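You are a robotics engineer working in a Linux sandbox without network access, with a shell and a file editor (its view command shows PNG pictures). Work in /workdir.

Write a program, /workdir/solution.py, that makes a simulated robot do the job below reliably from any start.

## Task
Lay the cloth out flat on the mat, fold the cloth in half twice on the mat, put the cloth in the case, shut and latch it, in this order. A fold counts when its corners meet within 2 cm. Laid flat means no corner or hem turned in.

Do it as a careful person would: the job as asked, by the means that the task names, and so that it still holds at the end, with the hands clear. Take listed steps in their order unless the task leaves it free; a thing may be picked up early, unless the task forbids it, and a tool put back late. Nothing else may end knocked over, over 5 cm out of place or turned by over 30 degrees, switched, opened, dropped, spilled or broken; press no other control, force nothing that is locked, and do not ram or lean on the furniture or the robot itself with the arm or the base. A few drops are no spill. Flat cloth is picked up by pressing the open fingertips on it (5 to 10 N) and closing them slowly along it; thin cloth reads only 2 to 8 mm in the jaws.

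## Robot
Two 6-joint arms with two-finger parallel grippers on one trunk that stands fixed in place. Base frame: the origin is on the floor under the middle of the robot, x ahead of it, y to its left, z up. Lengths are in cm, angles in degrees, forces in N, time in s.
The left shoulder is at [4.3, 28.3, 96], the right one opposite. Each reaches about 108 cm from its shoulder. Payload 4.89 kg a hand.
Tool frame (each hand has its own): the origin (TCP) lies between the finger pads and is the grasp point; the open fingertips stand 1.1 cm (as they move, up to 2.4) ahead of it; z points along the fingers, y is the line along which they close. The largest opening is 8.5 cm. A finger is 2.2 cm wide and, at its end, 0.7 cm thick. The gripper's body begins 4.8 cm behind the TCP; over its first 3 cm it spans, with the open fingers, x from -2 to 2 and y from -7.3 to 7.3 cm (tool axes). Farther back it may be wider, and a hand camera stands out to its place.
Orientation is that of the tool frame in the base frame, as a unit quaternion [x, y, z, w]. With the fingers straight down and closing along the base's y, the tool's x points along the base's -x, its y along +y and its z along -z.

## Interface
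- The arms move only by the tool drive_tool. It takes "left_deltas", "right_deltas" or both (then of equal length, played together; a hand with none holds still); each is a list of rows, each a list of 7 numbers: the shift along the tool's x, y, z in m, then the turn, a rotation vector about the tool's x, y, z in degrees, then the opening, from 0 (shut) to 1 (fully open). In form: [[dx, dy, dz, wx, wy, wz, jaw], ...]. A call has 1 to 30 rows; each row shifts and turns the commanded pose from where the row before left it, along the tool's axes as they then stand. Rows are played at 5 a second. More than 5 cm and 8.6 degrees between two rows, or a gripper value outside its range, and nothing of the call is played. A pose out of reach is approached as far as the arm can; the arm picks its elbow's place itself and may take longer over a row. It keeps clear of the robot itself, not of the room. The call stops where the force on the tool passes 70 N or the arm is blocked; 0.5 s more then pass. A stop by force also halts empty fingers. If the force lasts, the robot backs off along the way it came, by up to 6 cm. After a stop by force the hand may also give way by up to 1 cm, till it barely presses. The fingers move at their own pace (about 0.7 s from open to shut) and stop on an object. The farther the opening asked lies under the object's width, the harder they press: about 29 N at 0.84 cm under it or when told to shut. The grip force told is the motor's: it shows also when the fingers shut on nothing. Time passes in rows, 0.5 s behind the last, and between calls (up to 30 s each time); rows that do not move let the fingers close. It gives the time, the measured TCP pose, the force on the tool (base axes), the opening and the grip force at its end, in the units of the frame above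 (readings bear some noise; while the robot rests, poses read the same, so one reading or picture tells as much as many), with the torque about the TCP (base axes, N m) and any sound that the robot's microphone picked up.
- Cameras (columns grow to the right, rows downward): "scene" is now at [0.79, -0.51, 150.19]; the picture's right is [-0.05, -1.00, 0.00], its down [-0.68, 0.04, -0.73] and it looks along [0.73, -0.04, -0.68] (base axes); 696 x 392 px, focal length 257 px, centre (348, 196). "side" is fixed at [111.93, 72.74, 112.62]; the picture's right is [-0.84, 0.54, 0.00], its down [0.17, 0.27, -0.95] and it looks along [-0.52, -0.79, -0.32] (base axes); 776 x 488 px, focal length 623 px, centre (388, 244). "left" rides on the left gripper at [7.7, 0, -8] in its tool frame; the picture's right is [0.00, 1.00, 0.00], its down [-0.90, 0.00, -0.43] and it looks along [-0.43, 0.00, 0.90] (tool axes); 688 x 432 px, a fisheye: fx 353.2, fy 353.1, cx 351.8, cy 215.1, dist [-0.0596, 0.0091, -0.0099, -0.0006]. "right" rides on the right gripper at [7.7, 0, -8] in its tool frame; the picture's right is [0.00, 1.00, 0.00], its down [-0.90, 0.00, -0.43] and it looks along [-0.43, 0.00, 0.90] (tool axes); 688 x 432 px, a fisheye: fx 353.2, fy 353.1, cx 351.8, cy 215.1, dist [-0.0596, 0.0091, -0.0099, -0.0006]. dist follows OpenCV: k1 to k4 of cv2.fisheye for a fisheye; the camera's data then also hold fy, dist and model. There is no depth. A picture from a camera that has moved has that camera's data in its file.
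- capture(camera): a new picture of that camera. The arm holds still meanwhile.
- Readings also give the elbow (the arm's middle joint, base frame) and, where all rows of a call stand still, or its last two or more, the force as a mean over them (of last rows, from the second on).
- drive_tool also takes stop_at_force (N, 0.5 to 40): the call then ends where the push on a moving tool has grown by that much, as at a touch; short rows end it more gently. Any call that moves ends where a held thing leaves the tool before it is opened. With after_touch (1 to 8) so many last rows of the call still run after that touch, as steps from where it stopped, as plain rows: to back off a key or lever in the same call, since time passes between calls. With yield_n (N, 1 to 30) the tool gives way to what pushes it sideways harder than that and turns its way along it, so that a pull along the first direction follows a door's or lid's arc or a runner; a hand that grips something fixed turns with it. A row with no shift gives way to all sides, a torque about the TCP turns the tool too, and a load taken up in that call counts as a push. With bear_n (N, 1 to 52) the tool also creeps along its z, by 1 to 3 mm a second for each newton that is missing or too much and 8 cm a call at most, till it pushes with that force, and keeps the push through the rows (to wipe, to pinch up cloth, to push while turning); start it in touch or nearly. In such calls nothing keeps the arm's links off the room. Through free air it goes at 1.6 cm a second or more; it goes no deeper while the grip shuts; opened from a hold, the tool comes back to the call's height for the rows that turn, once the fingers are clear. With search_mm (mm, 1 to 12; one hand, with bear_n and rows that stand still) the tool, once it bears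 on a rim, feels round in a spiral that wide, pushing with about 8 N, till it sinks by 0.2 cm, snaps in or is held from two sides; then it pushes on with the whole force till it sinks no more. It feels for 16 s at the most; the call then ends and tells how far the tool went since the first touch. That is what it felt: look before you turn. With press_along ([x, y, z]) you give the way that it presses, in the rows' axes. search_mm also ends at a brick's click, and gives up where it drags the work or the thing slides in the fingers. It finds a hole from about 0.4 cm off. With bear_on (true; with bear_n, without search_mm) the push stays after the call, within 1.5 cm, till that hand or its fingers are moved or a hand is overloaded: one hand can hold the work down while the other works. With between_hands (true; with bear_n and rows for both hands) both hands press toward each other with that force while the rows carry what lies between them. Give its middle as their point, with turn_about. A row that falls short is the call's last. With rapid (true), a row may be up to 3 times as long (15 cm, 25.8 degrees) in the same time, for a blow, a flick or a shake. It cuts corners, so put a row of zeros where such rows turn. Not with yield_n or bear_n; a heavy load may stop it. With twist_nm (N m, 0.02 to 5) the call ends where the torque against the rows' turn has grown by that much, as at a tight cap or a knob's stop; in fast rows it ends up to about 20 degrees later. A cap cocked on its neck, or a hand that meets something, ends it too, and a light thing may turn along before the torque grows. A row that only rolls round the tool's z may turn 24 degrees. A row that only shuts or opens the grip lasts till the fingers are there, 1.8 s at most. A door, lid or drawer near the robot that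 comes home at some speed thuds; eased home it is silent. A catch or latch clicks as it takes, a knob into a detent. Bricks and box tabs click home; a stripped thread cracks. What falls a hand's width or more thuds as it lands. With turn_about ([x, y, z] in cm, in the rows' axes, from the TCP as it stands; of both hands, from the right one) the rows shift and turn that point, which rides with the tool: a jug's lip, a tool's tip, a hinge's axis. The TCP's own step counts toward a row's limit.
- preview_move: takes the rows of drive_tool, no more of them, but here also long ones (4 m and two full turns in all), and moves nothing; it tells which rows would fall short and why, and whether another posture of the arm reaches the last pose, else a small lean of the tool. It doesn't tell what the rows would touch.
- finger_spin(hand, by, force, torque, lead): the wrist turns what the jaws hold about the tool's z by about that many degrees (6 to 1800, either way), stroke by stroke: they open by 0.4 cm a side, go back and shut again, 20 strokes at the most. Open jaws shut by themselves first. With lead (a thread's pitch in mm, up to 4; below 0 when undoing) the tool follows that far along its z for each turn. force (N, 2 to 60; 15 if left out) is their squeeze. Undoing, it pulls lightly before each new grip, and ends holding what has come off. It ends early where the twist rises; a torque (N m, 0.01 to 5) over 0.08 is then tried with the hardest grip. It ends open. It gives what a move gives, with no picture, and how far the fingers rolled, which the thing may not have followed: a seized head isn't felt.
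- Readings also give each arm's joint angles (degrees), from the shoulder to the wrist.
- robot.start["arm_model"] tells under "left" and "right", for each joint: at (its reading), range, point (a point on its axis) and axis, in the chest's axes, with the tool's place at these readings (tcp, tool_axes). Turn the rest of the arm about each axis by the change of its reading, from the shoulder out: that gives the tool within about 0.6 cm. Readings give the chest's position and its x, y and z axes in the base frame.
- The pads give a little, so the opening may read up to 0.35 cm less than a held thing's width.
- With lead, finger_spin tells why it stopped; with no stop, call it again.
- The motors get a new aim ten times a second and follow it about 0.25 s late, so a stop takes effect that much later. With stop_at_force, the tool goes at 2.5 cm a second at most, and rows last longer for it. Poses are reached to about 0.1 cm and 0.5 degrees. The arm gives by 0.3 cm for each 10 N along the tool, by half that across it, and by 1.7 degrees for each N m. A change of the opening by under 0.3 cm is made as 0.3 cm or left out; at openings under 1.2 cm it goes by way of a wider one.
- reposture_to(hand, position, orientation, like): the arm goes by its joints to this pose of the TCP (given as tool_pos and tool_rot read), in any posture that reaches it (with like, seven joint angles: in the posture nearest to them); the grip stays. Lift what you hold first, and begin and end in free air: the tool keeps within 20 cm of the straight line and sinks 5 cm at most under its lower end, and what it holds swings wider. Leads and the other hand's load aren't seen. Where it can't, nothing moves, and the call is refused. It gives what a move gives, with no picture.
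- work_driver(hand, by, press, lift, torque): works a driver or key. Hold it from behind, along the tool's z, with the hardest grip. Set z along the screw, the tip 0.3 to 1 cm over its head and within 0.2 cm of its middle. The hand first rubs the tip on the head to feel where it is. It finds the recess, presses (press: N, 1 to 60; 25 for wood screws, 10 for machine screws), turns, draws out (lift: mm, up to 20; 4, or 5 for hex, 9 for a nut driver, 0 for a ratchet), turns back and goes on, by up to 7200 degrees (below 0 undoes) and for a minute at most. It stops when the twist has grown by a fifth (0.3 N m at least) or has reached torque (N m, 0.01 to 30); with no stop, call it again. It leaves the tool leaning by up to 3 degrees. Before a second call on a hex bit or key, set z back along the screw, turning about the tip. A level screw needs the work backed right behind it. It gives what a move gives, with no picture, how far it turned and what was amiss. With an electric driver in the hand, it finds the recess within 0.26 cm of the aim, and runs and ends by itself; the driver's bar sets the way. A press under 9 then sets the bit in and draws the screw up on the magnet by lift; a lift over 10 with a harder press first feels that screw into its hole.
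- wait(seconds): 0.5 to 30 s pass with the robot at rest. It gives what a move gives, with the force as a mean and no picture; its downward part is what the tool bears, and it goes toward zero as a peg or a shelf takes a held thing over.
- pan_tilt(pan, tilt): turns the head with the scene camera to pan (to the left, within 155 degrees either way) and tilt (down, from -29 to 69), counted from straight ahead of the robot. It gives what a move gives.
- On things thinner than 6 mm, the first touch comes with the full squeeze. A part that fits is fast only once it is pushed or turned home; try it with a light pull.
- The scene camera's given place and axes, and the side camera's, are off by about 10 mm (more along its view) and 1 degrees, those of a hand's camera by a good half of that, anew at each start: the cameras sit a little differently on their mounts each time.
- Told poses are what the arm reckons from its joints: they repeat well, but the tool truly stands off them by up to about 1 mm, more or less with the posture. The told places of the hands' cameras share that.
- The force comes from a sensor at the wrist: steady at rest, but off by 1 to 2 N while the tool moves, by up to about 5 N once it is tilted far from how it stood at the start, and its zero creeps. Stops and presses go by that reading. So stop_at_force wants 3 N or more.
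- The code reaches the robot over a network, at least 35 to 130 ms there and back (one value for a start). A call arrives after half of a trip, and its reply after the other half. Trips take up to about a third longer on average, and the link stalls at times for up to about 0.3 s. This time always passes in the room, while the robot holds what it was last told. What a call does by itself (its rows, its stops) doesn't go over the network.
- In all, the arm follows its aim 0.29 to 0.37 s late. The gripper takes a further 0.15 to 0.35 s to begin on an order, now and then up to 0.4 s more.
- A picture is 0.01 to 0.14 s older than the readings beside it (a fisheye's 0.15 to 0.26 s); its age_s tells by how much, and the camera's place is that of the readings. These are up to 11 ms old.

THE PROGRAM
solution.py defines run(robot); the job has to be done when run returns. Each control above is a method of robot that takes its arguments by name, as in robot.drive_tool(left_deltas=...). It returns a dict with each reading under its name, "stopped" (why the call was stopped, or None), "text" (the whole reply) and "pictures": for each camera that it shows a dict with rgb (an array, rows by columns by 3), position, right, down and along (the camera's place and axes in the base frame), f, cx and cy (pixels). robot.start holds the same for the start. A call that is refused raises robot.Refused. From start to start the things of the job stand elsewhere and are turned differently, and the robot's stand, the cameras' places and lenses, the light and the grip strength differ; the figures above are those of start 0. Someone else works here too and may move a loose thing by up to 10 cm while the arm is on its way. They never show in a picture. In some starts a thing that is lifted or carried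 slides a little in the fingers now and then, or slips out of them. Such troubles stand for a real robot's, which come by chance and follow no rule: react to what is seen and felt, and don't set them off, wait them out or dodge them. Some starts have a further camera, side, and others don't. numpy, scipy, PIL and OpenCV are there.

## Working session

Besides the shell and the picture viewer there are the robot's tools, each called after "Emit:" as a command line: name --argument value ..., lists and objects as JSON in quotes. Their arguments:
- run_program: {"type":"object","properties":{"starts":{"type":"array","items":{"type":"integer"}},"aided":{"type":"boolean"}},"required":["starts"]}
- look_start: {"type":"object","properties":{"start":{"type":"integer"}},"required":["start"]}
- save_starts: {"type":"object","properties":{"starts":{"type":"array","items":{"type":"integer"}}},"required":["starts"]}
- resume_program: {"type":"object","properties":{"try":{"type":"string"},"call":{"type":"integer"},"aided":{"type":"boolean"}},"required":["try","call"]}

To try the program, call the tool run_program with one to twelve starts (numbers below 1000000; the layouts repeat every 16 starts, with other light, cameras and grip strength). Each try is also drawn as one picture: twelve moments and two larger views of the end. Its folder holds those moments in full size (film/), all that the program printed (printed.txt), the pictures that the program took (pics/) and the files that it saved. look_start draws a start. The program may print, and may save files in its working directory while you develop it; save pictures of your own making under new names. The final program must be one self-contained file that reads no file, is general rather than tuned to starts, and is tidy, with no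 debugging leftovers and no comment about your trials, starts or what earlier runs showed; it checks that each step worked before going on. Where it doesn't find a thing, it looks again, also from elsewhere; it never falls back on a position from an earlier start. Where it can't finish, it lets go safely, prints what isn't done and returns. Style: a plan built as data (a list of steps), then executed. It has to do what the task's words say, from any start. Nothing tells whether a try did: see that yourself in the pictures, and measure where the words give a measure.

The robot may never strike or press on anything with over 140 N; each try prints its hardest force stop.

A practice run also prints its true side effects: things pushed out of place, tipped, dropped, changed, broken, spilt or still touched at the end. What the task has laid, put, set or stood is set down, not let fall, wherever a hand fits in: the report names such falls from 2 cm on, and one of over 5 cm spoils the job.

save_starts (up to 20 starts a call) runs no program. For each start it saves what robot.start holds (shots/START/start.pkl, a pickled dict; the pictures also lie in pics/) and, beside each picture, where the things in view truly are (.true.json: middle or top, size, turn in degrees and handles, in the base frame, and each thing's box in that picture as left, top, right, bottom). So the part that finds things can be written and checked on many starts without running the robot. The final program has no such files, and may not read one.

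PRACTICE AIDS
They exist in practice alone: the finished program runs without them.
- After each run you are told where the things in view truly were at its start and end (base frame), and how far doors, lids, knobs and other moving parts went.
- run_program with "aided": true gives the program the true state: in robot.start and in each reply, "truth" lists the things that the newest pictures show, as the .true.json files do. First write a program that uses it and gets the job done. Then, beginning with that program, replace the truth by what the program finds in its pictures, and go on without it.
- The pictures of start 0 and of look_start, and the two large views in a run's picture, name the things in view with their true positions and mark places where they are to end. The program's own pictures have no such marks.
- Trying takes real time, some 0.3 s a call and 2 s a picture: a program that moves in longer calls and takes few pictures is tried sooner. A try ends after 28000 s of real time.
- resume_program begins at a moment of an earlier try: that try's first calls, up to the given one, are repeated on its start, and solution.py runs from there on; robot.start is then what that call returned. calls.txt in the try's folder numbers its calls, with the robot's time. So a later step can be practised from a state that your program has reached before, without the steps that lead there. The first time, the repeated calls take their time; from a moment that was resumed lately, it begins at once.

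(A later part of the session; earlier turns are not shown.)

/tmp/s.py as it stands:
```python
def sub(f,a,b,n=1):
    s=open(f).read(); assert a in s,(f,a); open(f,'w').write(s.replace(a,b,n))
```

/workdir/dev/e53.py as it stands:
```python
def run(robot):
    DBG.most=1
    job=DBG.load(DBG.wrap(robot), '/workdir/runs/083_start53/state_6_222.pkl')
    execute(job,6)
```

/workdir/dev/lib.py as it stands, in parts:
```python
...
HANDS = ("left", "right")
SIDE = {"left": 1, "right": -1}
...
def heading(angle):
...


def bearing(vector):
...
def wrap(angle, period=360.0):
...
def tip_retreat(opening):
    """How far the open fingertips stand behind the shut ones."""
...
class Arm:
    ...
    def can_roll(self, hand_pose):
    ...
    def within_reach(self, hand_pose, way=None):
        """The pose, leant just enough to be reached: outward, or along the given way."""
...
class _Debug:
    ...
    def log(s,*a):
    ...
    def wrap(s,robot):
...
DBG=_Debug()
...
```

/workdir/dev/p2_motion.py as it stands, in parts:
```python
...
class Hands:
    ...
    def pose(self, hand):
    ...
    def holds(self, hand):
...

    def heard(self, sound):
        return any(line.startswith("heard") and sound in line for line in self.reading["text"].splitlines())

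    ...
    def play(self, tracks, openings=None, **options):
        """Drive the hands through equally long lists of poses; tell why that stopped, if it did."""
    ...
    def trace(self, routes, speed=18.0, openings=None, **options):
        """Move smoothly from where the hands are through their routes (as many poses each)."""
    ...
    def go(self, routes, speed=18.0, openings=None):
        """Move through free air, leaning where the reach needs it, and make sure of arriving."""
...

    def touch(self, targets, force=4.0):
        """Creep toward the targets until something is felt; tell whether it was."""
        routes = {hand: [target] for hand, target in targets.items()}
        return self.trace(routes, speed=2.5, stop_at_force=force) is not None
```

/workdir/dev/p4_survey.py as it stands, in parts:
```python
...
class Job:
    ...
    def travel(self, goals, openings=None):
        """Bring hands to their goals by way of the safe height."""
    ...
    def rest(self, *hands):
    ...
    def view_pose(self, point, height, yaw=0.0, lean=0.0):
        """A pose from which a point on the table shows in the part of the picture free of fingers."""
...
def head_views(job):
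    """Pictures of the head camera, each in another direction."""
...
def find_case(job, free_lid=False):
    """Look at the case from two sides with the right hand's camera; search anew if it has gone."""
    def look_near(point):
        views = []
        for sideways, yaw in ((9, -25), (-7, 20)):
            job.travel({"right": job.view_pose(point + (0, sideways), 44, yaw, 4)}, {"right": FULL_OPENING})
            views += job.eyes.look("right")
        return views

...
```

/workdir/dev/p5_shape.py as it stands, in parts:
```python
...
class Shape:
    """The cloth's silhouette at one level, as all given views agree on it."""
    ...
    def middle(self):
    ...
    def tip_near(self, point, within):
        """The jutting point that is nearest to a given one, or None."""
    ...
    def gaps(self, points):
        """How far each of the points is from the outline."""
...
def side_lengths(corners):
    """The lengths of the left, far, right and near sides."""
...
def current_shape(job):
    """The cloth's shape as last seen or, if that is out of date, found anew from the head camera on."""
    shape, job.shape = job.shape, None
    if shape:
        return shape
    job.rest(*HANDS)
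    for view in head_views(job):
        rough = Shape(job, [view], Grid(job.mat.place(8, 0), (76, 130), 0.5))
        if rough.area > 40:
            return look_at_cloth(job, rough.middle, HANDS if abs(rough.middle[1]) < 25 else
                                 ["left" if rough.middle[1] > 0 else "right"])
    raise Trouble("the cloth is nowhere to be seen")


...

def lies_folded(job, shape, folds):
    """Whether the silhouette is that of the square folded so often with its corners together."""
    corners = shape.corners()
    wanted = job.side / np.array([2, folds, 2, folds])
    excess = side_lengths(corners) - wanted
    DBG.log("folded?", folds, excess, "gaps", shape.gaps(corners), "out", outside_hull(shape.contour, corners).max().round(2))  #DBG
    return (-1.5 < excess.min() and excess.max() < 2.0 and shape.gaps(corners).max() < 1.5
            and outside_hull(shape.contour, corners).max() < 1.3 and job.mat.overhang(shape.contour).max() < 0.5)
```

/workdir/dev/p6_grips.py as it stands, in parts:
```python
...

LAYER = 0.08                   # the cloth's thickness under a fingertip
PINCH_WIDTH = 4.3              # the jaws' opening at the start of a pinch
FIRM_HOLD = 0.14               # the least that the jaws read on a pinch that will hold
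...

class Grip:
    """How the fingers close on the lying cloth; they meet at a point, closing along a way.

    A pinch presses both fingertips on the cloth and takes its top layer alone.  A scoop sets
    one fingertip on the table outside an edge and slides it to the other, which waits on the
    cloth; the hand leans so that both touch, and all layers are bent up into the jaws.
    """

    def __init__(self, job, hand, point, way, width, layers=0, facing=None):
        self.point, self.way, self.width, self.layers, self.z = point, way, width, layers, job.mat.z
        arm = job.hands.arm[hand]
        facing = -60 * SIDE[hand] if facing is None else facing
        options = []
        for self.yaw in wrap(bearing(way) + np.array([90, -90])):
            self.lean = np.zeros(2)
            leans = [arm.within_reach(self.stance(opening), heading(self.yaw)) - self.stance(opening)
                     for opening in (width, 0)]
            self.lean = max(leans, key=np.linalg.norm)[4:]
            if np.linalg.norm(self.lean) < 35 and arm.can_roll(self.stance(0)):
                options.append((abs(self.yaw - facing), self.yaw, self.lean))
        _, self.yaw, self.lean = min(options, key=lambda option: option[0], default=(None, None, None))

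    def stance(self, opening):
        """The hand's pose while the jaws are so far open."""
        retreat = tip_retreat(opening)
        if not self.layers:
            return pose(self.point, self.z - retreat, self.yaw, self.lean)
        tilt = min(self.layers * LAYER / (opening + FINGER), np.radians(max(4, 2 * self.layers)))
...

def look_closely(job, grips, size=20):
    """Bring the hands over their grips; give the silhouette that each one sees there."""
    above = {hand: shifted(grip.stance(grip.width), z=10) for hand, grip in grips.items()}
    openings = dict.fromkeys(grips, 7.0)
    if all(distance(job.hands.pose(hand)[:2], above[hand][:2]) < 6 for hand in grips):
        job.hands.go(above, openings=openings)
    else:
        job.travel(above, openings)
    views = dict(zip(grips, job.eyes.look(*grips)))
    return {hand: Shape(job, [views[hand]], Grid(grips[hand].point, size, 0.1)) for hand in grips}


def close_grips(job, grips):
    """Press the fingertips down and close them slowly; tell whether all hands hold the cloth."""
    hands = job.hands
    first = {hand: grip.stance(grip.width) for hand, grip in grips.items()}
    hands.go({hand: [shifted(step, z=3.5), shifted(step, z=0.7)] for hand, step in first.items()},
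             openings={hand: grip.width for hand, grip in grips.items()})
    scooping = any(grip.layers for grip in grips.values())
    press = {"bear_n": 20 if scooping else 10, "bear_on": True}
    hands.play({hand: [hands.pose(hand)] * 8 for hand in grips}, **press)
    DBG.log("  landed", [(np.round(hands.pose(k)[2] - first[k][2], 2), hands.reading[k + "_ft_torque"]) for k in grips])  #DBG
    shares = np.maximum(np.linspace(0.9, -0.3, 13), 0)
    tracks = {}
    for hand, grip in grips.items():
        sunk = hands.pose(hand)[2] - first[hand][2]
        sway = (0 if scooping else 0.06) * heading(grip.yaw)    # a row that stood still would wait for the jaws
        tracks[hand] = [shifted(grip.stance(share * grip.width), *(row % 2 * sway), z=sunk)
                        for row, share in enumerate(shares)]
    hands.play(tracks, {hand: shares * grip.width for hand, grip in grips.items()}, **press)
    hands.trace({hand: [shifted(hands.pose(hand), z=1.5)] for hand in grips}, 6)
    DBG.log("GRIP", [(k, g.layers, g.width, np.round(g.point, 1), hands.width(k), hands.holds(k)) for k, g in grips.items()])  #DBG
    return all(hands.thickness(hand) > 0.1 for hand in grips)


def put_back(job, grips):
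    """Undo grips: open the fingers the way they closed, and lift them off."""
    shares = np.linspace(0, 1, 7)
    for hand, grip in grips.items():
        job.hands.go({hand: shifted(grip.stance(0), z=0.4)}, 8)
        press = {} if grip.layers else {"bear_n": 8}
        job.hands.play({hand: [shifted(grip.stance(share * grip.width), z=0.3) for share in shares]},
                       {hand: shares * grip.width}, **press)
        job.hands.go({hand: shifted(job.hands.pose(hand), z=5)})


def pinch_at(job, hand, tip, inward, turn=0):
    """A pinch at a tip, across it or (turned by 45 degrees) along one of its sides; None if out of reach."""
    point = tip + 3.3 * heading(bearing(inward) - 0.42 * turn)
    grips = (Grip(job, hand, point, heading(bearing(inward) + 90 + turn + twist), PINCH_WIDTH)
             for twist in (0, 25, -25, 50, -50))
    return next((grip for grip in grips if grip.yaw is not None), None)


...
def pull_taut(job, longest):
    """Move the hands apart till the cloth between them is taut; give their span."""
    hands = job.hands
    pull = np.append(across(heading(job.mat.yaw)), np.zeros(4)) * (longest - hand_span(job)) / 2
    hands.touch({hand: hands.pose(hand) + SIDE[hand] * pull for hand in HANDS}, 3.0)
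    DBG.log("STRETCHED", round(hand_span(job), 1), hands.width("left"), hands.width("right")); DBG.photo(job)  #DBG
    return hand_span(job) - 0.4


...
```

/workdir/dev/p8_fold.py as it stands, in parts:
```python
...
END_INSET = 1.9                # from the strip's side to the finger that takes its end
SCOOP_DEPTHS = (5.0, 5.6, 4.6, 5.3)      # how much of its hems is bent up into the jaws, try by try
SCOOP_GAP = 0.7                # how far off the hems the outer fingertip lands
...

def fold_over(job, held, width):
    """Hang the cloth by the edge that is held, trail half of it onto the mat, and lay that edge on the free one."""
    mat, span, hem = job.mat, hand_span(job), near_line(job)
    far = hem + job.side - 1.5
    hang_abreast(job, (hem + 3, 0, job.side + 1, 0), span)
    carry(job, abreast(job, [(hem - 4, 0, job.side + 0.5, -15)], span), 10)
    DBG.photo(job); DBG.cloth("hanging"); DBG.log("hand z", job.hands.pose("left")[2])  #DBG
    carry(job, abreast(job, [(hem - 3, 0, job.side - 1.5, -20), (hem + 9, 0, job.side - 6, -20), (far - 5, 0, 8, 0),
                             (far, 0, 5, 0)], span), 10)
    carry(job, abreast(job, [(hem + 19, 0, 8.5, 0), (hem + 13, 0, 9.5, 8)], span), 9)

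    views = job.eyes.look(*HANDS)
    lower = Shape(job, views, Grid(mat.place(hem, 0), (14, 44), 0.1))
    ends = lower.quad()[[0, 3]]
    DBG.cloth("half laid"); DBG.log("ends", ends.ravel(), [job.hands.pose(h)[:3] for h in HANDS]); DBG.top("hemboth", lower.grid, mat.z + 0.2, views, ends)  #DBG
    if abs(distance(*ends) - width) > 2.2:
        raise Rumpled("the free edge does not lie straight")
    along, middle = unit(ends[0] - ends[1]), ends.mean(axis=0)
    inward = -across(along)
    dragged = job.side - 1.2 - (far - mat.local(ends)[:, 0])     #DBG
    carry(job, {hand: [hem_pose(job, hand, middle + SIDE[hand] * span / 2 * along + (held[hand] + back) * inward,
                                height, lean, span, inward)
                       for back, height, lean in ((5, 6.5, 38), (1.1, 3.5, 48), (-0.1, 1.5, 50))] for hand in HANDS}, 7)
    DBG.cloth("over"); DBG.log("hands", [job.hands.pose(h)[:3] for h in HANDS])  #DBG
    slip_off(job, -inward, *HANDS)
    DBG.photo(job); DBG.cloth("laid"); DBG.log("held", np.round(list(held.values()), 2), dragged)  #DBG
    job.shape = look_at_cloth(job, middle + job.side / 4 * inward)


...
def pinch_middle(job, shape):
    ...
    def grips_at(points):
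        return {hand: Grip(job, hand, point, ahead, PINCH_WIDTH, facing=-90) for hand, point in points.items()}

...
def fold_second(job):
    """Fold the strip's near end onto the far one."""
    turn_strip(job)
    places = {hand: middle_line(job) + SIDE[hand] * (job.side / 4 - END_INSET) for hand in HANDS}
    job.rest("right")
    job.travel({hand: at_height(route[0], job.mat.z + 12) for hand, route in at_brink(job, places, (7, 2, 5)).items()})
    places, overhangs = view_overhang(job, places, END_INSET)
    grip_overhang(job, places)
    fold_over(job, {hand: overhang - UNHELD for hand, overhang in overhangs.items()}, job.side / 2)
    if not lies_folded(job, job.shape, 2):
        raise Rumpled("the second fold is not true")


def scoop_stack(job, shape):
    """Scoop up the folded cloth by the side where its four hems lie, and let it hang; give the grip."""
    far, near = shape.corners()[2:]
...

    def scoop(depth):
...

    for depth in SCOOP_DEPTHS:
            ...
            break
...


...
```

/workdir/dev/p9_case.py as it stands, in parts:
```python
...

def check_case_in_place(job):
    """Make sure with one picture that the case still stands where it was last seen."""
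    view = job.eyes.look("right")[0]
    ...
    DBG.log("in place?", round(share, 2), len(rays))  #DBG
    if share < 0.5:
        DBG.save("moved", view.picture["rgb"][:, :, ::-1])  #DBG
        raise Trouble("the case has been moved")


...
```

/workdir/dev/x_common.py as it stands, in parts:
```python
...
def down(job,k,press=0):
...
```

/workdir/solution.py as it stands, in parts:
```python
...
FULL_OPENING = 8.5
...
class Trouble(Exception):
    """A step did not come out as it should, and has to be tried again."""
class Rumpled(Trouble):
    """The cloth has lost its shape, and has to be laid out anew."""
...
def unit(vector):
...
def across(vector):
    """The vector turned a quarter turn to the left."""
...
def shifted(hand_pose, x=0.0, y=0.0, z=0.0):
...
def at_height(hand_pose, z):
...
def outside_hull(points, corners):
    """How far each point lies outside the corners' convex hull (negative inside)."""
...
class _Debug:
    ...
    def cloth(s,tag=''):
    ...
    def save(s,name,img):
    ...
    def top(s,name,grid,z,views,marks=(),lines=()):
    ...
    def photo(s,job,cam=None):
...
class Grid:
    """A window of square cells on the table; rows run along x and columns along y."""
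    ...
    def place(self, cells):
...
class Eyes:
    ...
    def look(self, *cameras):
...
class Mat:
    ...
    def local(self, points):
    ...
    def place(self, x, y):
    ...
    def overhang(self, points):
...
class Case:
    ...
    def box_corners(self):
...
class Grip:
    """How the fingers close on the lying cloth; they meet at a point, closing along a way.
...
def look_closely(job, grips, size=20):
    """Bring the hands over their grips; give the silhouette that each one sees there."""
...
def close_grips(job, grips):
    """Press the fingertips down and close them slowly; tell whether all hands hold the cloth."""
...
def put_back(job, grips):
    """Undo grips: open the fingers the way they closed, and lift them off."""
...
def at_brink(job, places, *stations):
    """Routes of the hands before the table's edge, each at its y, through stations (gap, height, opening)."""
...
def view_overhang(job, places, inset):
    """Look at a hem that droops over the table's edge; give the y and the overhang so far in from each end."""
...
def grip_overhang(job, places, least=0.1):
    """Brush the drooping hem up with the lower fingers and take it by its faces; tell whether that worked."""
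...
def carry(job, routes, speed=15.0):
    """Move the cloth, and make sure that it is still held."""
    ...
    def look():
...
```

```bash
cd /workdir/dev; cp -r /workdir/dev /workdir/dev_bak6 2>/dev/null; cat > /tmp/ed1.py <<'EOF'
exec(open('/tmp/s.py').read())
import re
# ---- p6: Grip without the scoop
s=open('p6_grips.py').read()
a=s.index('class Grip:'); b=s.index('def look_closely')
s=s[:a]+'''class Grip:
    """A pinch of the lying cloth: the fingertips press on it and meet at a point, closing along a way."""

    def __init__(self, job, hand, point, way, width=PINCH_WIDTH, facing=None):
        self.point, self.width, self.z = point, width, job.mat.z
        arm = job.hands.arm[hand]
        facing = -60 * SIDE[hand] if facing is None else facing
        options = []
        for yaw in wrap(bearing(way) + np.array([90, -90])):
            leant = arm.within_reach(pose(point, self.z - tip_retreat(width), yaw), heading(yaw))
            if np.linalg.norm(leant[4:]) < 35 and arm.can_roll(leant):
                options.append((abs(yaw - facing), yaw, leant[4:]))
        _, self.yaw, self.lean = min(options, key=lambda option: option[0], default=(None, None, None))

    def stance(self, opening):
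        """The hand's pose while the jaws are so far open."""
        return pose(self.point, self.z - tip_retreat(opening), self.yaw, self.lean)


'''+s[b:]
s=s.replace('LAYER = 0.08                   # the cloth\'s thickness under a fingertip\n','')
open('p6_grips.py','w').write(s)
sub('p6_grips.py','''    scooping = any(grip.layers for grip in grips.values())
    press = {"bear_n": 20 if scooping else 10, "bear_on": True}''','''    press = {"bear_n": 10, "bear_on": True}''')
sub('p6_grips.py','(0 if scooping else 0.06) * heading','0.06 * heading')
sub('p6_grips.py','(k, g.layers, g.width,','(k, 0, g.width,')
sub('p6_grips.py','''        press = {} if grip.layers else {"bear_n": 8}
''','')
sub('p6_grips.py','{hand: shares * grip.width}, **press)','{hand: shares * grip.width}, bear_n=8)')
sub('p6_grips.py','90 + turn + twist), PINCH_WIDTH)','90 + turn + twist))')
sub('p6_grips.py','for hand in HANDS}, 3.0)\n    DBG.log("STRETCHED"','for hand in HANDS}, 3.0, 1.3)\n    DBG.log("STRETCHED"')
sub('p2_motion.py','def touch(self, targets, force=4.0):','def touch(self, targets, force=4.0, speed=2.5):')
sub('p2_motion.py','self.trace(routes, speed=2.5, stop_at_force=force)','self.trace(routes, speed, stop_at_force=force)')
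sub('p8_fold.py','point, ahead, PINCH_WIDTH, facing=-90)','point, ahead, facing=-90)')
EOF
python3 /tmp/ed1.py; grep -n "layers\|LAYER\|\.way" p*.py; grep -v "  view\|saved\|landed" /workdir/runs/094_*/log.txt | cut -c1-230
```

```text
p8_fold.py:148:        return Grip(job, "right", edge + depth * inward, inward, depth + SCOOP_GAP, layers=4, facing=0)
p8_fold.py:160:        raise Trouble("the fingers did not get hold of all layers")
p8_fold.py:179:    tail = heading(bearing(grip.way) + yaw - grip.yaw)
[223 423s]   drive  l [ 75.1  12.9 110.1  -0.1  -0.   -0.1] w8.52 F[-0.1  0.  -0.5] | r [ 75.1 -13.1 110.2  -0.3  -0.2  -0.1] w8.52 F[-0.4 -0.3  0.1]  
[226 423s] TRUE cloth look [[73.0, -7.2, 74.3], [74.6, -8.0, 74.3], [73.3, -7.5, 74.5], [73.7, -7.1, 74.4]] top 76.1 d01,12,23,30,02,13=[1.8 1.4 0.6 0.7 0.5 1.3] open 0.26
[226 423s] area 201
[227 428s]   drive  l [ 49.8  46.9 109.4   0.3  -0.1  -0. ] w8.52 F[-0.1  0.1  0.5] | r [ 75.1 -13.1 110.1  -0.3  -0.2  -0.1] w8.52 F[ 0.  -0.5  0. ]  
[228 431s]   drive  l [ 49.8  46.9 109.4   0.3  -0.2   0.1] w8.52 F[-0.4  0.3  0. ] | r [86.   5.4 81.6 45.   5.   4.9] w8.52 F[-1.   0.6  0.2]  
[229 433s]   drive  l [ 49.8  46.9 109.4   0.3  -0.2   0.1] w8.52 F[-0.2  0.1  0. ] | r [86.2  5.2 74.2 44.5  4.4  4.3] w6.24 F[0.  0.6 0.5]  
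[230 436s]   drive {'bear_n': 10, 'bear_on': True} l [ 49.8  46.9 109.4   0.3  -0.2   0.1] w8.52 F[-0.4  0.2 -0. ] | r [86.3  5.2 73.6 44.6  4.4  4.4] w6.36 F[-1.9 -1.   8.4]  
[231 441s]   drive {'bear_n': 10, 'bear_on': True} l [ 49.8  46.9 109.4   0.3  -0.2   0.1] w8.52 F[ 0.3  0.1 -0.1] | r [86.   5.3 74.3 44.6  4.5  4.4] w0.20 F[-2.   2.  10.8]  
[232 442s]   drive  l [ 49.8  46.9 109.4   0.3  -0.2   0.1] w8.52 F[ 0.4 -0.1  0.3] | r [86.   5.2 75.2 44.7  4.3  4.3] w0.20 F[0.4 0.4 0. ]  
[232 442s] GRIP [('right', 0, 6.2, array([86.1,  5.2]), 0.2, True)]
[233 442s] TRUE cloth pinched [[73.3, -6.8, 74.3], [74.8, -7.6, 74.3], [73.6, -6.9, 74.5], [74.0, -6.6, 74.5]] top 78.3 d01,12,23,30,02,13=[1.7 1.4 0.5 0.8 0.4 1.3] open 0.23
[233 442s] [86.    5.24 75.17 44.71  4.32  4.26] 0.2
[234 447s]   drive  l [ 49.8  46.9 109.4   0.3  -0.2   0.1] w8.52 F[0.5 0.1 0.6] | r [ 71.9  17.1  74.8 135.3   0.3  -0.2] w0.20 F[0.7 0.3 0.2]  
[235 447s] TRUE cloth turned [[84.1, 4.3, 74.3], [85.0, 5.7, 74.3], [84.0, 4.8, 74.6], [83.9, 5.0, 74.5]] top 78.1 d01,12,23,30,02,13=[1.7 1.4 0.2 0.8 0.6 1.3] open 0.23
[235 447s] [ 71.87  17.12  74.76 135.33   0.27  -0.24] 0.2
[237 447s] [[-14.88  18.35]
 [ -0.48  19.78]
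 [ -0.7   14.48]
 [-16.35   4.96]] -22.907875401559842
[238 452s]   drive  l [ 49.8  46.9 109.4   0.3  -0.2   0.1] w8.52 F[ 0.5 -0.1  0.3] | r [ 61.5  27.4  74.7 135.3   0.   -0.3] w0.20 F[0.5 0.1 0.3]  
[239 452s] TRUE cloth at brink [[74.1, 15.0, 74.3], [74.9, 16.4, 74.4], [73.9, 15.5, 74.6], [73.8, 15.7, 74.5]] top 78.0 d01,12,23,30,02,13=[1.6 1.4 0.2 0.8 0.6 1.3] open 0.24
[239 452s] [ 61.45  27.42  74.67 135.33   0.02  -0.26] 0.2
[241 452s] [[-36.4   36.14]
 [-10.83  30.32]
 [-11.15  24.72]
 [-36.53   8.44]] -22.907875401559842
[242 455s]   drive  l [ 49.8  46.9 109.4   0.3  -0.2   0.1] w8.52 F[ 0.3 -0.   0.3] | r [ 61.3  27.5  74.8 135.3   0.1   0.2] w6.00 F[0.2 0.1 0. ]  
[243 457s]   drive  l [ 49.8  46.9 109.4   0.3  -0.2   0.1] w8.52 F[ 0.5 -0.1  0.1] | r [ 61.4  27.6  83.8 135.3   0.1   0.3] w6.00 F[0.4 1.1 0.2]  
[244 457s] TRUE cloth released [[74.0, 15.0, 74.3], [74.9, 16.3, 74.5], [73.9, 15.5, 74.6], [73.8, 15.7, 74.5]] top 76.2 d01,12,23,30,02,13=[1.6 1.3 0.2 0.8 0.6 1.3] open 0.27
[244 457s] [ 61.37  27.56  83.79 135.33   0.13   0.32] 6.0
[245 461s]   drive  l [ 49.8  46.9 109.4   0.3  -0.2   0.1] w8.52 F[ 0.3 -0.1  0.4] | r [57.4 21.9 84.1 90.5 64.6  0.3] w6.00 F[-2.3 -1.4  3.3]  
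[246 463s]   drive  l [ 49.8  46.9 109.4   0.3  -0.2   0.1] w8.52 F[0.4 0.2 0.3] | r [57.4 22.1 78.3 90.1 65.2  0.5] w5.00 F[-1.8 -2.7  3. ]  
[248 463s] TRUE cloth at brink [[74.0, 15.0, 74.3], [74.9, 16.3, 74.5], [73.9, 15.5, 74.6], [73.8, 15.7, 74.5]] top 76.2 d01,12,23,30,02,13=[1.6 1.3 0.2 0.8 0.6 1.3] open 0.27
[248 463s] places [22.18] [22.18] [1.4] brink [63.13 -0.17]
[249 466s]   drive  l [ 49.8  46.8 109.4   0.3  -0.2   0.1] w8.52 F[ 0.4  0.4 -0.2] | r [64.2 21.9 71.7 90.1 65.2 -0.1] w5.08 F[-3.5 -1.7  6.3]  
[250 469s]   drive  l [ 49.8  46.9 109.4   0.3  -0.2   0.1] w8.52 F[ 0.5  0.5 -0.1] | r [63.9 22.  76.  90.  65.1  0.3] w5.00 F[-2.8 -1.6  3.2]  
[251 469s] TRUE cloth brushed [[74.7, 14.6, 74.3], [75.5, 15.9, 74.4], [74.8, 15.1, 74.6], [74.7, 15.3, 74.5]] top 76.3 d01,12,23,30,02,13=[1.5 1.1 0.2 0.7 0.6 1. ] open 0.25
[252 471s]   drive  l [ 49.8  46.9 109.4   0.3  -0.2   0.1] w8.52 F[ 0.2  0.5 -0.2] | r [62.5 22.  74.3 90.8 64.9  0.7] w0.20 F[-3.  -1.4  4.5]  
[252 471s] FACE [0.2] [array([62.5 , 22.01, 74.32])]
[252 471s] TRUE cloth face [[74.1, 14.9, 74.3], [74.9, 16.2, 74.5], [74.2, 15.4, 74.7], [74.1, 15.6, 74.6]] top 75.9 d01,12,23,30,02,13=[1.5 1.1 0.2 0.8 0.6 1. ] open 0.27
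[253 472s]   drive  l [ 49.8  46.9 109.4   0.3  -0.2   0.1] w8.52 F[ 0.3  0.3 -0.2] | r [63.  22.  76.6 90.2 64.8  0.1] w0.20 F[-2.5 -1.8  2.7]  
[254 472s] TRUE cloth gripped [[74.0, 14.7, 74.3], [74.8, 16.0, 74.4], [74.2, 15.3, 74.6], [74.1, 15.5, 74.5]] top 77.0 d01,12,23,30,02,13=[1.5 0.9 0.2 0.8 0.7 0.9] open 0.26
[254 472s] [63.02 22.   76.59 90.19 64.82  0.11] 0.2
[255 477s]   drive  l [ 49.8  46.9 109.4   0.3  -0.2   0.1] w8.52 F[0.3 1.  0.2] | r [72.  22.  88.2  0.3  5.7  5.6] w0.20 F[-0.5  0.3 -0.2]  
[256 477s] TRUE cloth hanging [[66.4, 20.7, 75.0], [67.6, 21.3, 74.6], [66.3, 19.3, 75.5], [66.7, 20.3, 75.3]] top 89.3 d01,12,23,30,02,13=[1.4 2.5 1.1 0.6 1.5 1.5] open 0.06
[256 477s] [72.04 22.03 88.15  0.34  5.71  5.63] 0.2
[257 482s]   drive  l [ 49.8  46.9 109.4   0.3  -0.2   0.1] w8.52 F[0.3 0.7 0.3] | r [71.1 22.  75.4  0.2 22.1 -0.1] w0.20 F[0.2 0.  3.2]  
[258 482s] TRUE cloth down [[72.2, 23.1, 74.1], [77.1, 24.4, 74.1], [73.4, 22.2, 74.0], [73.8, 22.9, 74.1]] top 79.6 d01,12,23,30,02,13=[5.1 4.3 0.8 1.6 1.5 3.6] open 0.18
[258 482s] [71.06 22.04 75.39  0.23 22.15 -0.07] 0.2
[259 483s]   drive  l [ 49.8  46.9 109.4   0.3  -0.2   0.1] w8.52 F[0.4 0.7 0.4] | r [70.  22.  75.4  0.3 20.3 -0.1] w2.00 F[-0.9 -0.5  1.6]  
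[260 486s]   drive  l [ 49.8  46.9 109.4   0.3  -0.2   0.1] w8.52 F[0.3 0.9 0.3] | r [67.1 22.  83.2  0.3 -0.3  0.3] w2.00 F[0.  0.3 0.5]  
[261 486s] TRUE cloth released [[69.9, 23.0, 74.1], [74.4, 24.9, 74.1], [71.4, 22.4, 74.1], [71.7, 23.2, 74.1]] top 80.3 d01,12,23,30,02,13=[4.9 3.9 0.9 1.8 1.6 3.2] open 0.20
[261 486s] [67.08 22.01 83.22  0.34 -0.34  0.34] 2.0
[262 490s]   drive  l [ 49.8  46.8 109.4   0.3  -0.2   0.1] w8.52 F[-0.1  0.   0.5] | r [ 68.9   6.7 110.2  -0.1   0.1  -0. ] w8.52 F[-0.5 -0.7  0.1]  
[265 492s]   drive  l [ 49.8  46.9 109.4   0.3  -0.2   0.1] w8.52 F[ 0.7 -0.7 -0.3] | r [ 62.3  13.3 110.1  -0.1  -0.   -0.1] w8.52 F[0.7 0.1 0.3]  
[267 492s] TRUE cloth look [[69.9, 23.0, 74.1], [74.4, 24.9, 74.1], [71.4, 22.4, 74.1], [71.7, 23.2, 74.1]] top 80.3 d01,12,23,30,02,13=[4.9 3.9 0.9 1.8 1.6 3.2] open 0.20
[267 492s] area 139
```

```bash
cd /workdir/dev; cat > /tmp/ed2.py <<'EOF'
exec(open('/tmp/s.py').read())
s=open('p8_fold.py').read()
a=s.index('def scoop_stack')
s=s[:a]+'''def tow_to_brink(job, shape):
    """Tow the folded cloth round by its closed corner, till its first crease juts over the table's edge.

    It follows the hand like a trailer, and no layer shifts.  Give the y of that crease's middle.
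    """
    hands, mat = job.hands, job.mat
    corners = shape.corners()
    inward = unit(corners[3] - corners[1])

    def straddle(corner):
        return {"right": Grip(job, "right", corner + 1.5 * inward, across(inward), 6.2, facing=45)}

    close = look_closely(job, straddle(corners[1]))["right"]
    if close.gaps(corners[1:2])[0] > 1.8 or close.tip_near(corners[1], 3.0) is None:
        raise Trouble("the cloth is no longer where it was")
    grips = straddle(corners[1])
    if not close_grips(job, grips):
        put_back(job, grips)
        raise Trouble("the fingers did not get hold of the corner")
    point, route = grips["right"].point, []
    yaws, turn = np.linspace(grips["right"].yaw, mat.yaw + 135, 9, retstep=True)
    for yaw in yaws[1:]:
        point = point + heading(yaw - turn / 2 + TOW_ANGLE) * np.radians(turn) * TOW_LENGTH / heading(TOW_ANGLE)[1]
        route.append(pose(point, mat.z + 0.6, yaw))
    x, y = mat.local(point)
    beyond = x - job.brink + TOW_BEYOND
    route.append(pose(mat.place(x - beyond, y + beyond), mat.z + 0.6, yaws[-1]))
    carry(job, {"right": route}, 6)
    hands.play({"right": [hands.pose("right")] * 4}, {"right": [1.5, 3, 4.5, 6]})
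    hands.go({"right": shifted(hands.pose("right"), z=9)})
    DBG.cloth("towed"); DBG.photo(job)  #DBG
    return y + beyond + 1.1 - job.side / 4


def take_stack(job, y):
    """Take all layers of the folded cloth by the crease that juts over the table's edge, and let it hang."""
    places = {"right": y}
    job.hands.go({"right": at_height(at_brink(job, places, (7, 2, 5))["right"][0], job.mat.z + 10)})
    places, _ = view_overhang(job, places, job.side / 4)
    if not any(grip_overhang(job, places, 0.15) for _ in range(2)):
        raise Rumpled("the fingers did not get hold of the folded cloth")
    ahead = heading(job.mat.yaw)
    carry(job, {"right": [pose(job.mat.place(job.brink + x, places["right"]), job.mat.z + height, job.mat.yaw + 90, lean * ahead)
                          for x, height, lean in ((2, 6, 42), (7, 11, 15), (10, 16, 0))]}, 8)
    DBG.cloth("hanging"); DBG.photo(job)  #DBG


def lay_in_case(job):
    """Trail the hanging cloth over the far wall into the case, and wipe the held edge down."""
    hands = job.hands

    def inside(back, height, lean=0.0):
        tail = heading(job.case.yaw - 90)
        return pose(job.case.centre + back * tail, job.case.z + 0.4 + height, wrap(job.case.yaw - 180), lean * tail)

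    start = STACK_HELD - job.side / 4
    carry(job, {"right": [at_height(hands.pose("right"), job.safe_z - 6), at_height(inside(12, 0), job.safe_z - 6)]})
    if not case_is_in_place(job):
        find_case(job)
        carry(job, {"right": [at_height(inside(12, 0), job.safe_z)]})
    carry(job, {"right": [inside(12, 14.5, 5), inside(start + 6.5, 8.5, 15)]}, 7)
    DBG.photo(job); DBG.cloth("over the wall")  #DBG
    carry(job, {"right": [inside(start + 2, 5, 18), inside(start, 1.3, 14)]}, 6)
    DBG.photo(job); DBG.cloth("set down")  #DBG
    hands.go({"right": inside(start - 0.5, 1.5, 9)}, 3, {"right": 1.6})
    hands.go({"right": [inside(start - 1.5, 1.8, 0), inside(start - 1.5, 9)]}, 5)
    DBG.photo(job)  #DBG


def stow_cloth(job):
    """Put the folded cloth in the case."""
    shape = current_shape(job)
    if not lies_folded(job, shape):
        raise Rumpled("the cloth no longer lies folded")
    job.rest("left")
    find_case(job)
    take_stack(job, tow_to_brink(job, shape))
    lay_in_case(job)
    case = job.case
    job.travel({"right": job.view_pose(case.centre, 30, wrap(case.yaw - 180))}, {"right": FULL_OPENING})
    shape = Shape(job, job.eyes.look("right"), Grid(case.centre, 30, 0.15), case.z + 1.0)
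    DBG.cloth("stowed"); DBG.top("stowed", shape.grid, case.z + 1, shape.views, [], [case.box_corners()[[0, 2, 6, 4]]]); DBG.log("in case", shape.area, side_lengths(shape.corners()), outside_hull(shape.contour, case.box_corners()[:, :2]).max())  #DBG
    if shape.area < 0.15 * job.side ** 2 or outside_hull(shape.contour, case.box_corners()[:, :2]).max() > 0.5:
        raise Rumpled("the cloth does not lie in the case")
'''
a=s.index('SCOOP_DEPTHS ='); b=s.index('\n\ndef fold_over')
s=s[:a]+'''STACK_HELD = 2.0               # how much of the folded cloth is in the jaws on its way to the case
TOW_LENGTH = 10.0              # from the towed corner to the point about which the folded cloth swings
TOW_ANGLE = 50.0               # how far off its diagonal it is pulled while it is to turn
TOW_BEYOND = 1.9               # how far over the table's edge the towing fingers go
'''+s[b:]
s=s.replace('lies_folded(job, job.shape, 2)','lies_folded(job, job.shape)')
open('p8_fold.py','w').write(s)

s=open('p5_shape.py').read()
a=s.index('def lies_folded')
s=s[:a]+'''def lies_folded(job, shape):
    """Whether the silhouette is that of the square folded twice with its corners together."""
    corners = shape.corners()
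    excess = side_lengths(corners) - job.side / 2
    DBG.log("folded?", excess, "gaps", shape.gaps(corners), "out", outside_hull(shape.contour, corners).max().round(2), "area", round(shape.area / job.side ** 2, 3))  #DBG
    return (-1.5 < excess.min() and excess.max() < 2.0 and shape.gaps(corners).max() < 1.5
            and outside_hull(shape.contour, corners).max() < 1.3 and job.mat.overhang(shape.contour).max() < 0.5)


'''
open('p5_shape.py','w').write(s)

sub('p9_case.py','''def check_case_in_place(job):
    """Make sure with one picture that the case still stands where it was last seen."""''','''def case_is_in_place(job):
    """Whether the right hand's camera shows the case where it was last seen."""''')
sub('p9_case.py','''    if share < 0.5:
        DBG.save("moved", view.picture["rgb"][:, :, ::-1])  #DBG
        raise Trouble("the case has been moved")
''','''    if share < 0.6: DBG.save("moved", view.picture["rgb"][:, :, ::-1])  #DBG
    return share >= 0.5


def check_case_in_place(job):
    if not case_is_in_place(job):
        raise Trouble("the case has been moved")
''')
sub('p4_survey.py','''            job.travel({"right": job.view_pose(point + (0, sideways), 44, yaw, 4)}, {"right": FULL_OPENING})''','''            job.travel({"right": job.view_pose(point + (0, sideways), 44, yaw, 4)},
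                       None if "right" in job.hands.busy() else {"right": FULL_OPENING})''')
sub('p4_survey.py','''        job.rest(*HANDS)
        for view in head_views(job):
            yield spot_case''','''        job.rest(*(hand for hand in HANDS if hand not in job.hands.busy()))
        for view in head_views(job):
            yield spot_case''')
sub('p2_motion.py','''    def heard(self''','''    def busy(self):
        return [hand for hand in HANDS if self.holds(hand)]

    def heard(self''')
EOF
python3 /tmp/ed2.py; sed -i 's/execute(job,6)/DBG.stop_at=7; execute(job,6)/' e53.py; python3 build.py e53.py; tail -5 ../solution.py
```

```text
def run(robot):
    DBG.most=1
    job=DBG.load(DBG.wrap(robot), '/workdir/runs/083_start53/state_6_222.pkl')
    DBG.stop_at=7; execute(job,6)
```

Emit:
resume_program --try "083_start53" --call 222 --aided true

```text
start 53: the program ran to its end; ended at 522 s after 52 calls; force stops 0; side effects: none; picture: runs/095_start53/film.png
truly, at the start (base frame, cm): cloth middle [83.2, 34.0, 75.6], its own corners [[90.8, 39.0, 74.1], [88.7, 31.2, 74.1], [74.1, 25.0, 74.1], [86.0, 38.8, 79.0]], 30% lying open; mat top [86.0, 0.0, 74.2], turned -90.0 degrees; case top [76.9, -27.3, 74.5], turned 7.0 degrees; case lid middle [75.2, -14.4, 88.9], turned to 112.0 degrees (shut 0.0, open 112.0); case middle [77.0, -27.8, 77.0], turned 7.0 degrees; case latch middle [78.4, -38.6, 78.4], turned to 75.0 degrees (shut 0.0, open 75.0)
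truly, at the end (base frame, cm): cloth middle [81.4, -44.7, 74.7], its own corners [[87.8, -38.0, 74.6], [88.4, -39.1, 74.7], [87.3, -37.4, 74.5], [87.2, -37.7, 74.6]], 28% lying open; mat top [86.0, 0.0, 74.2], turned -90.0 degrees; case top [80.6, -44.8, 74.4], turned -180.0 degrees; case lid middle [80.7, -58.0, 88.7], turned to 112.0 degrees (shut 0.0, open 112.0); case latch middle [80.6, -33.5, 78.4], turned to 75.0 degrees (shut 0.0, open 75.0); case middle [80.6, -44.4, 76.9], turned -180.0 degrees
truly, parts that move: case lid turns from 0 (shut) to 112 (open) degrees: 112 at the start, 112 to 112 on the way, 112 at the end; case latch turns from 0 (shut) to 75 (open) degrees: 75 at the start, 75 to 75 on the way, 75 at the end
```

```bash
cd /workdir; grep -v "  view\|saved\|landed" runs/095_start53/log.txt | cut -c1-200 | sed 's/l \[ 49.8.*| r/r/'; python3 dev/mont.py 5 380 runs/095_start53/d0*.jpg
```

```text
[222 0s] STEP put the cloth in the case
[223 426s]   drive  l [ 49.9  46.9 109.3   0.3  -0.3   0.2] w8.52 F[ 0.   0.1 -0.2] | r [ 50.  -47.  109.1  -0.2   0.    0.2] w8.52 F[ 0.1  1.  -0.1]  
[227 432s]   drive  l [ 77.5  13.8 110.3  -0.2   0.    0.1] w8.52 F[-0.1  0.5  0.3] | r [ 77.6 -12.  110.2   0.2  -0.2  -0.1] w8.52 F[ 1.1  0.2 -0.6]  
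[230 432s] TRUE cloth look [[73.0, -7.2, 74.3], [74.6, -8.0, 74.3], [73.3, -7.5, 74.5], [73.7, -7.1, 74.4]] top 76.1 d01,12,23,30,02,13=[1.8 1.4 0.6 0.7 0.5 1.3] open 0.26
[230 432s] area 200
[230 432s] folded? [ 0.03  0.41  0.92 -0.21] gaps [0.39 0.25 0.37 0.57] out 0.25 area 0.264
[231 437s]   drive  l [ 50.   47.  109.   -0.2   0.1  -0. ] w8.52 F[ 0.4 -0.6 -0.2] | r [ 77.6 -12.  110.2   0.3  -0.2  -0.1] w8.52 F[ 1.   0.4 -0.2]  
[232 440s]   drive  l [ 50.   47.  109.   -0.2   0.    0. ] w8.52 F[ 0.6 -0.6 -0.1] | r [ 73.3 -32.5 118.1 -25.    3.7  -1.4] w8.52 F[0.2 0.2 0.5]  
[235 444s]   drive  l [ 50.   47.  109.   -0.2   0.    0. ] w8.52 F[ 0.6 -0.3 -0.4] | r [ 73.  -55.3 118.2  19.6   3.8   1.1] w8.52 F[ 0.1  1.3 -0.1]  
[237 444s] case Case(centre=array([ 81.44, -45.23]), yaw=np.float64(89.97561336362656), z=np.float64(74.05008499821506), lid=112.0) 0.87 TRUE {'name': 'case', 'top': [81.2, -44.9, 74.4], 'size': [18.0
[238 450s]   drive  l [ 50.   47.  109.   -0.2   0.    0. ] w8.52 F[-0.1 -0.3  0.3] | r [86.   5.4 83.8 44.4  6.1  5.2] w7.04 F[0.3 0.5 1.1]  
[241 453s]   drive  l [ 50.   47.  109.   -0.2   0.    0. ] w8.52 F[-0.3  0.   0.1] | r [86.2  5.3 74.2 44.9  4.3  4.6] w6.24 F[-0.7 -0.2  0.5]  
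[242 456s]   drive {'bear_n': 10, 'bear_on': True} l [ 50.   47.  109.   -0.2   0.    0. ] w8.52 F[-0.2 -0.1  0.3] | r [86.2  5.3 73.8 44.8  4.4  4.4] w5.92 F[-2.6 -1.7  8.3]  
[243 466s]   drive {'bear_n': 10, 'bear_on': True} l [ 50.   47.  109.   -0.2   0.    0. ] w8.52 F[-0.2  0.1 -0.2] | r [86.2  5.3 74.3 44.3  4.4  4.3] w0.52 F[-1.   2.1  9.2]  
[244 468s]   drive  l [ 50.   47.  109.   -0.2   0.    0. ] w8.52 F[0.  0.1 0.1] | r [86.2  5.2 75.2 44.3  4.2  4.3] w0.20 F[-0.9  0.2 -0.1]  
[244 468s] GRIP [('right', 0, 6.2, array([86.2,  5.2]), 0.2, True)]
[245 474s]   drive  l [ 50.   47.  109.   -0.2   0.    0. ] w8.52 F[ 0.3 -0.4  0.3] | r [ 62.   27.1  74.8 135.2  -0.   -0.1] w0.20 F[ 0.6 -0.1  0.4]  
[246 475s]   drive  l [ 50.   47.  109.   -0.2   0.    0. ] w8.52 F[ 0.5 -0.3  0.2] | r [ 61.   28.   74.7 135.3  -0.1   0. ] w0.20 F[-0.2  0.4  0.3]  
[247 478s]   drive  l [ 50.   47.  109.   -0.2   0.    0. ] w8.52 F[ 0.5 -0.3  0.3] | r [ 61.   28.   74.8 135.2  -0.1   0. ] w6.00 F[0.  0.4 0.4]  
[248 480s]   drive  l [ 50.   47.  109.   -0.2   0.    0. ] w8.52 F[ 0.6 -0.5  0.2] | r [ 61.   28.   83.8 135.2  -0.1   0. ] w6.00 F[0.  0.2 0.6]  
[248 480s] TRUE cloth towed [[74.0, 16.0, 74.5], [74.7, 17.4, 74.4], [73.7, 16.4, 74.7], [73.6, 16.7, 74.6]] top 76.3 d01,12,23,30,02,13=[1.6 1.4 0.3 0.8 0.5 1.3] open 0.26
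[250 484s]   drive  l [ 50.   47.  109.   -0.2   0.    0. ] w8.52 F[0.4 0.  0.2] | r [57.4 22.1 84.1 90.7 64.9  0.6] w6.00 F[-2.9 -1.3  3.6]  
[251 486s]   drive  l [ 50.   47.  109.   -0.2   0.    0. ] w8.52 F[ 0.6 -0.5  0.2] | r [57.5 22.2 78.3 90.1 64.9 -0. ] w5.00 F[-1.8 -1.6  4.1]  
[253 486s] TRUE cloth at brink [[74.0, 16.0, 74.5], [74.7, 17.4, 74.4], [73.7, 16.4, 74.7], [73.6, 16.7, 74.6]] top 76.3 d01,12,23,30,02,13=[1.6 1.4 0.3 0.8 0.5 1.3] open 0.26
[253 486s] places [22.33] [23.02] [1.89] brink [63.13 -0.17]
[254 489s]   drive  l [ 50.   47.  109.   -0.2   0.    0. ] w8.52 F[ 0.8 -0.4  0.3] | r [64.1 22.8 71.7 90.4 65.4  0.2] w5.04 F[-3.3 -1.2  5.8]  
[255 491s]   drive  l [ 50.   47.  109.   -0.2   0.    0. ] w8.52 F[ 0.8 -0.2  0.4] | r [63.9 22.9 76.  90.2 64.8  0.6] w5.00 F[-2.4 -1.9  3.4]  
[256 491s] TRUE cloth brushed [[75.1, 15.4, 74.4], [75.7, 16.7, 74.4], [75.1, 15.7, 74.6], [74.9, 16.1, 74.5]] top 76.2 d01,12,23,30,02,13=[1.4 1.2 0.5 0.7 0.4 1. ] open 0.26
[257 493s]   drive  l [ 50.   47.  109.   -0.2   0.    0. ] w8.52 F[ 0.7 -0.3  0.3] | r [62.5 22.9 74.3 90.6 64.9  0.2] w0.20 F[-2.9 -1.5  4.3]  
[257 493s] FACE [0.2] [array([62.49, 22.88, 74.34])]
[257 493s] TRUE cloth face [[74.5, 15.6, 74.4], [75.2, 17.0, 74.4], [74.5, 16.0, 74.6], [74.3, 16.3, 74.5]] top 75.8 d01,12,23,30,02,13=[1.6 1.2 0.4 0.7 0.4 1.1] open 0.26
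[258 494s]   drive  l [ 50.   47.  109.   -0.2   0.    0. ] w8.52 F[ 0.7 -0.6  0.4] | r [63.  22.7 76.6 89.8 64.7 -0. ] w0.20 F[-2.9 -1.7  3.2]  
[259 498s]   drive  l [ 50.   47.  109.   -0.2   0.    0. ] w8.52 F[ 0.2 -0.4  0.2] | r [73.  22.9 90.3 90.4  8.1  7.8] w0.20 F[-0.7 -0.7  0.2]  
[259 498s] TRUE cloth hanging [[71.5, 19.4, 76.3], [72.0, 20.1, 76.0], [72.3, 18.1, 77.1], [72.3, 18.5, 77.0]] top 91.8 d01,12,23,30,02,13=[0.9 2.3 0.4 1.4 1.7 1.9] open 0.07
[261 505s]   drive  l [ 50.   47.  109.   -0.2   0.    0. ] w8.52 F[0.5 0.1 0.6] | r [ 92.8 -42.6  97.3 -82.9   4.5   0.1] w0.24 F[-1.2 -0.6 -0.5]  
[262 506s]   drive  l [ 50.   47.  109.   -0.2   0.    0. ] w8.52 F[0.7 0.1 0.1] | r [ 93.5 -45.2  97.3 -89.9   4.   -0.4] w0.24 F[ 0.1 -0.1  0.7]  
[264 506s] in place? 0.91 219
[265 511s]   drive  l [ 50.   47.  109.   -0.2   0.    0. ] w8.52 F[ 0.5  0.2 -0.1] | r [ 83.1 -45.2  82.9 -90.   15.    0.5] w0.24 F[-0.2 -0.6  1.9]  
[266 511s] TRUE cloth over the wall [[92.9, -38.1, 77.6], [93.3, -39.0, 77.3], [92.7, -37.4, 77.8], [92.7, -37.8, 77.9]] top 83.9 d01,12,23,30,02,13=[1.  1.8 0.4 0.5 0.8 1.5] open 0.22
[267 514s]   drive  l [ 50.   47.  109.   -0.2   0.    0. ] w8.52 F[ 0.6  0.1 -0.2] | r [ 76.6 -45.3  75.9 -89.8  14.5  -0.3] w0.24 F[-1.3  0.5  6.5]  
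[268 514s] TRUE cloth set down [[88.4, -38.1, 74.6], [88.9, -39.3, 74.7], [87.9, -37.6, 74.5], [87.8, -37.9, 74.6]] top 77.1 d01,12,23,30,02,13=[1.3 2.  0.3 0.6 0.7 1.8] open 0.25
[269 516s]   drive  l [ 50.   47.  109.   -0.2   0.    0. ] w8.52 F[ 0.2  0.7 -0.3] | r [ 76.1 -45.2  75.8 -90.3   8.7  -0.1] w1.56 F[-0.8 -0.4  0.9]  
[270 518s]   drive  l [ 50.   47.  109.   -0.2   0.    0. ] w8.52 F[ 0.2  0.4 -0.4] | r [ 75.  -45.3  83.5 -89.9   0.2   0. ] w1.56 F[ 0.   0.1 -0.4]  
[272 521s]   drive  l [ 50.   47.  109.   -0.2   0.    0. ] w8.52 F[ 0.4  0.1 -0.8] | r [ 81.5 -43.8 104.2 -89.8  -0.1   0.4] w8.52 F[0.  0.  0.6]  
[274 521s] TRUE cloth stowed [[87.8, -38.0, 74.6], [88.4, -39.1, 74.7], [87.3, -37.4, 74.5], [87.2, -37.7, 74.6]] top 76.3 d01,12,23,30,02,13=[1.3 2.  0.3 0.7 0.8 1.8] open 0.28
[274 521s] in case 194.9625 [14.66 13.76 13.79 13.23] -1.3477023338438343
[274 521s] STEP put the case back
```

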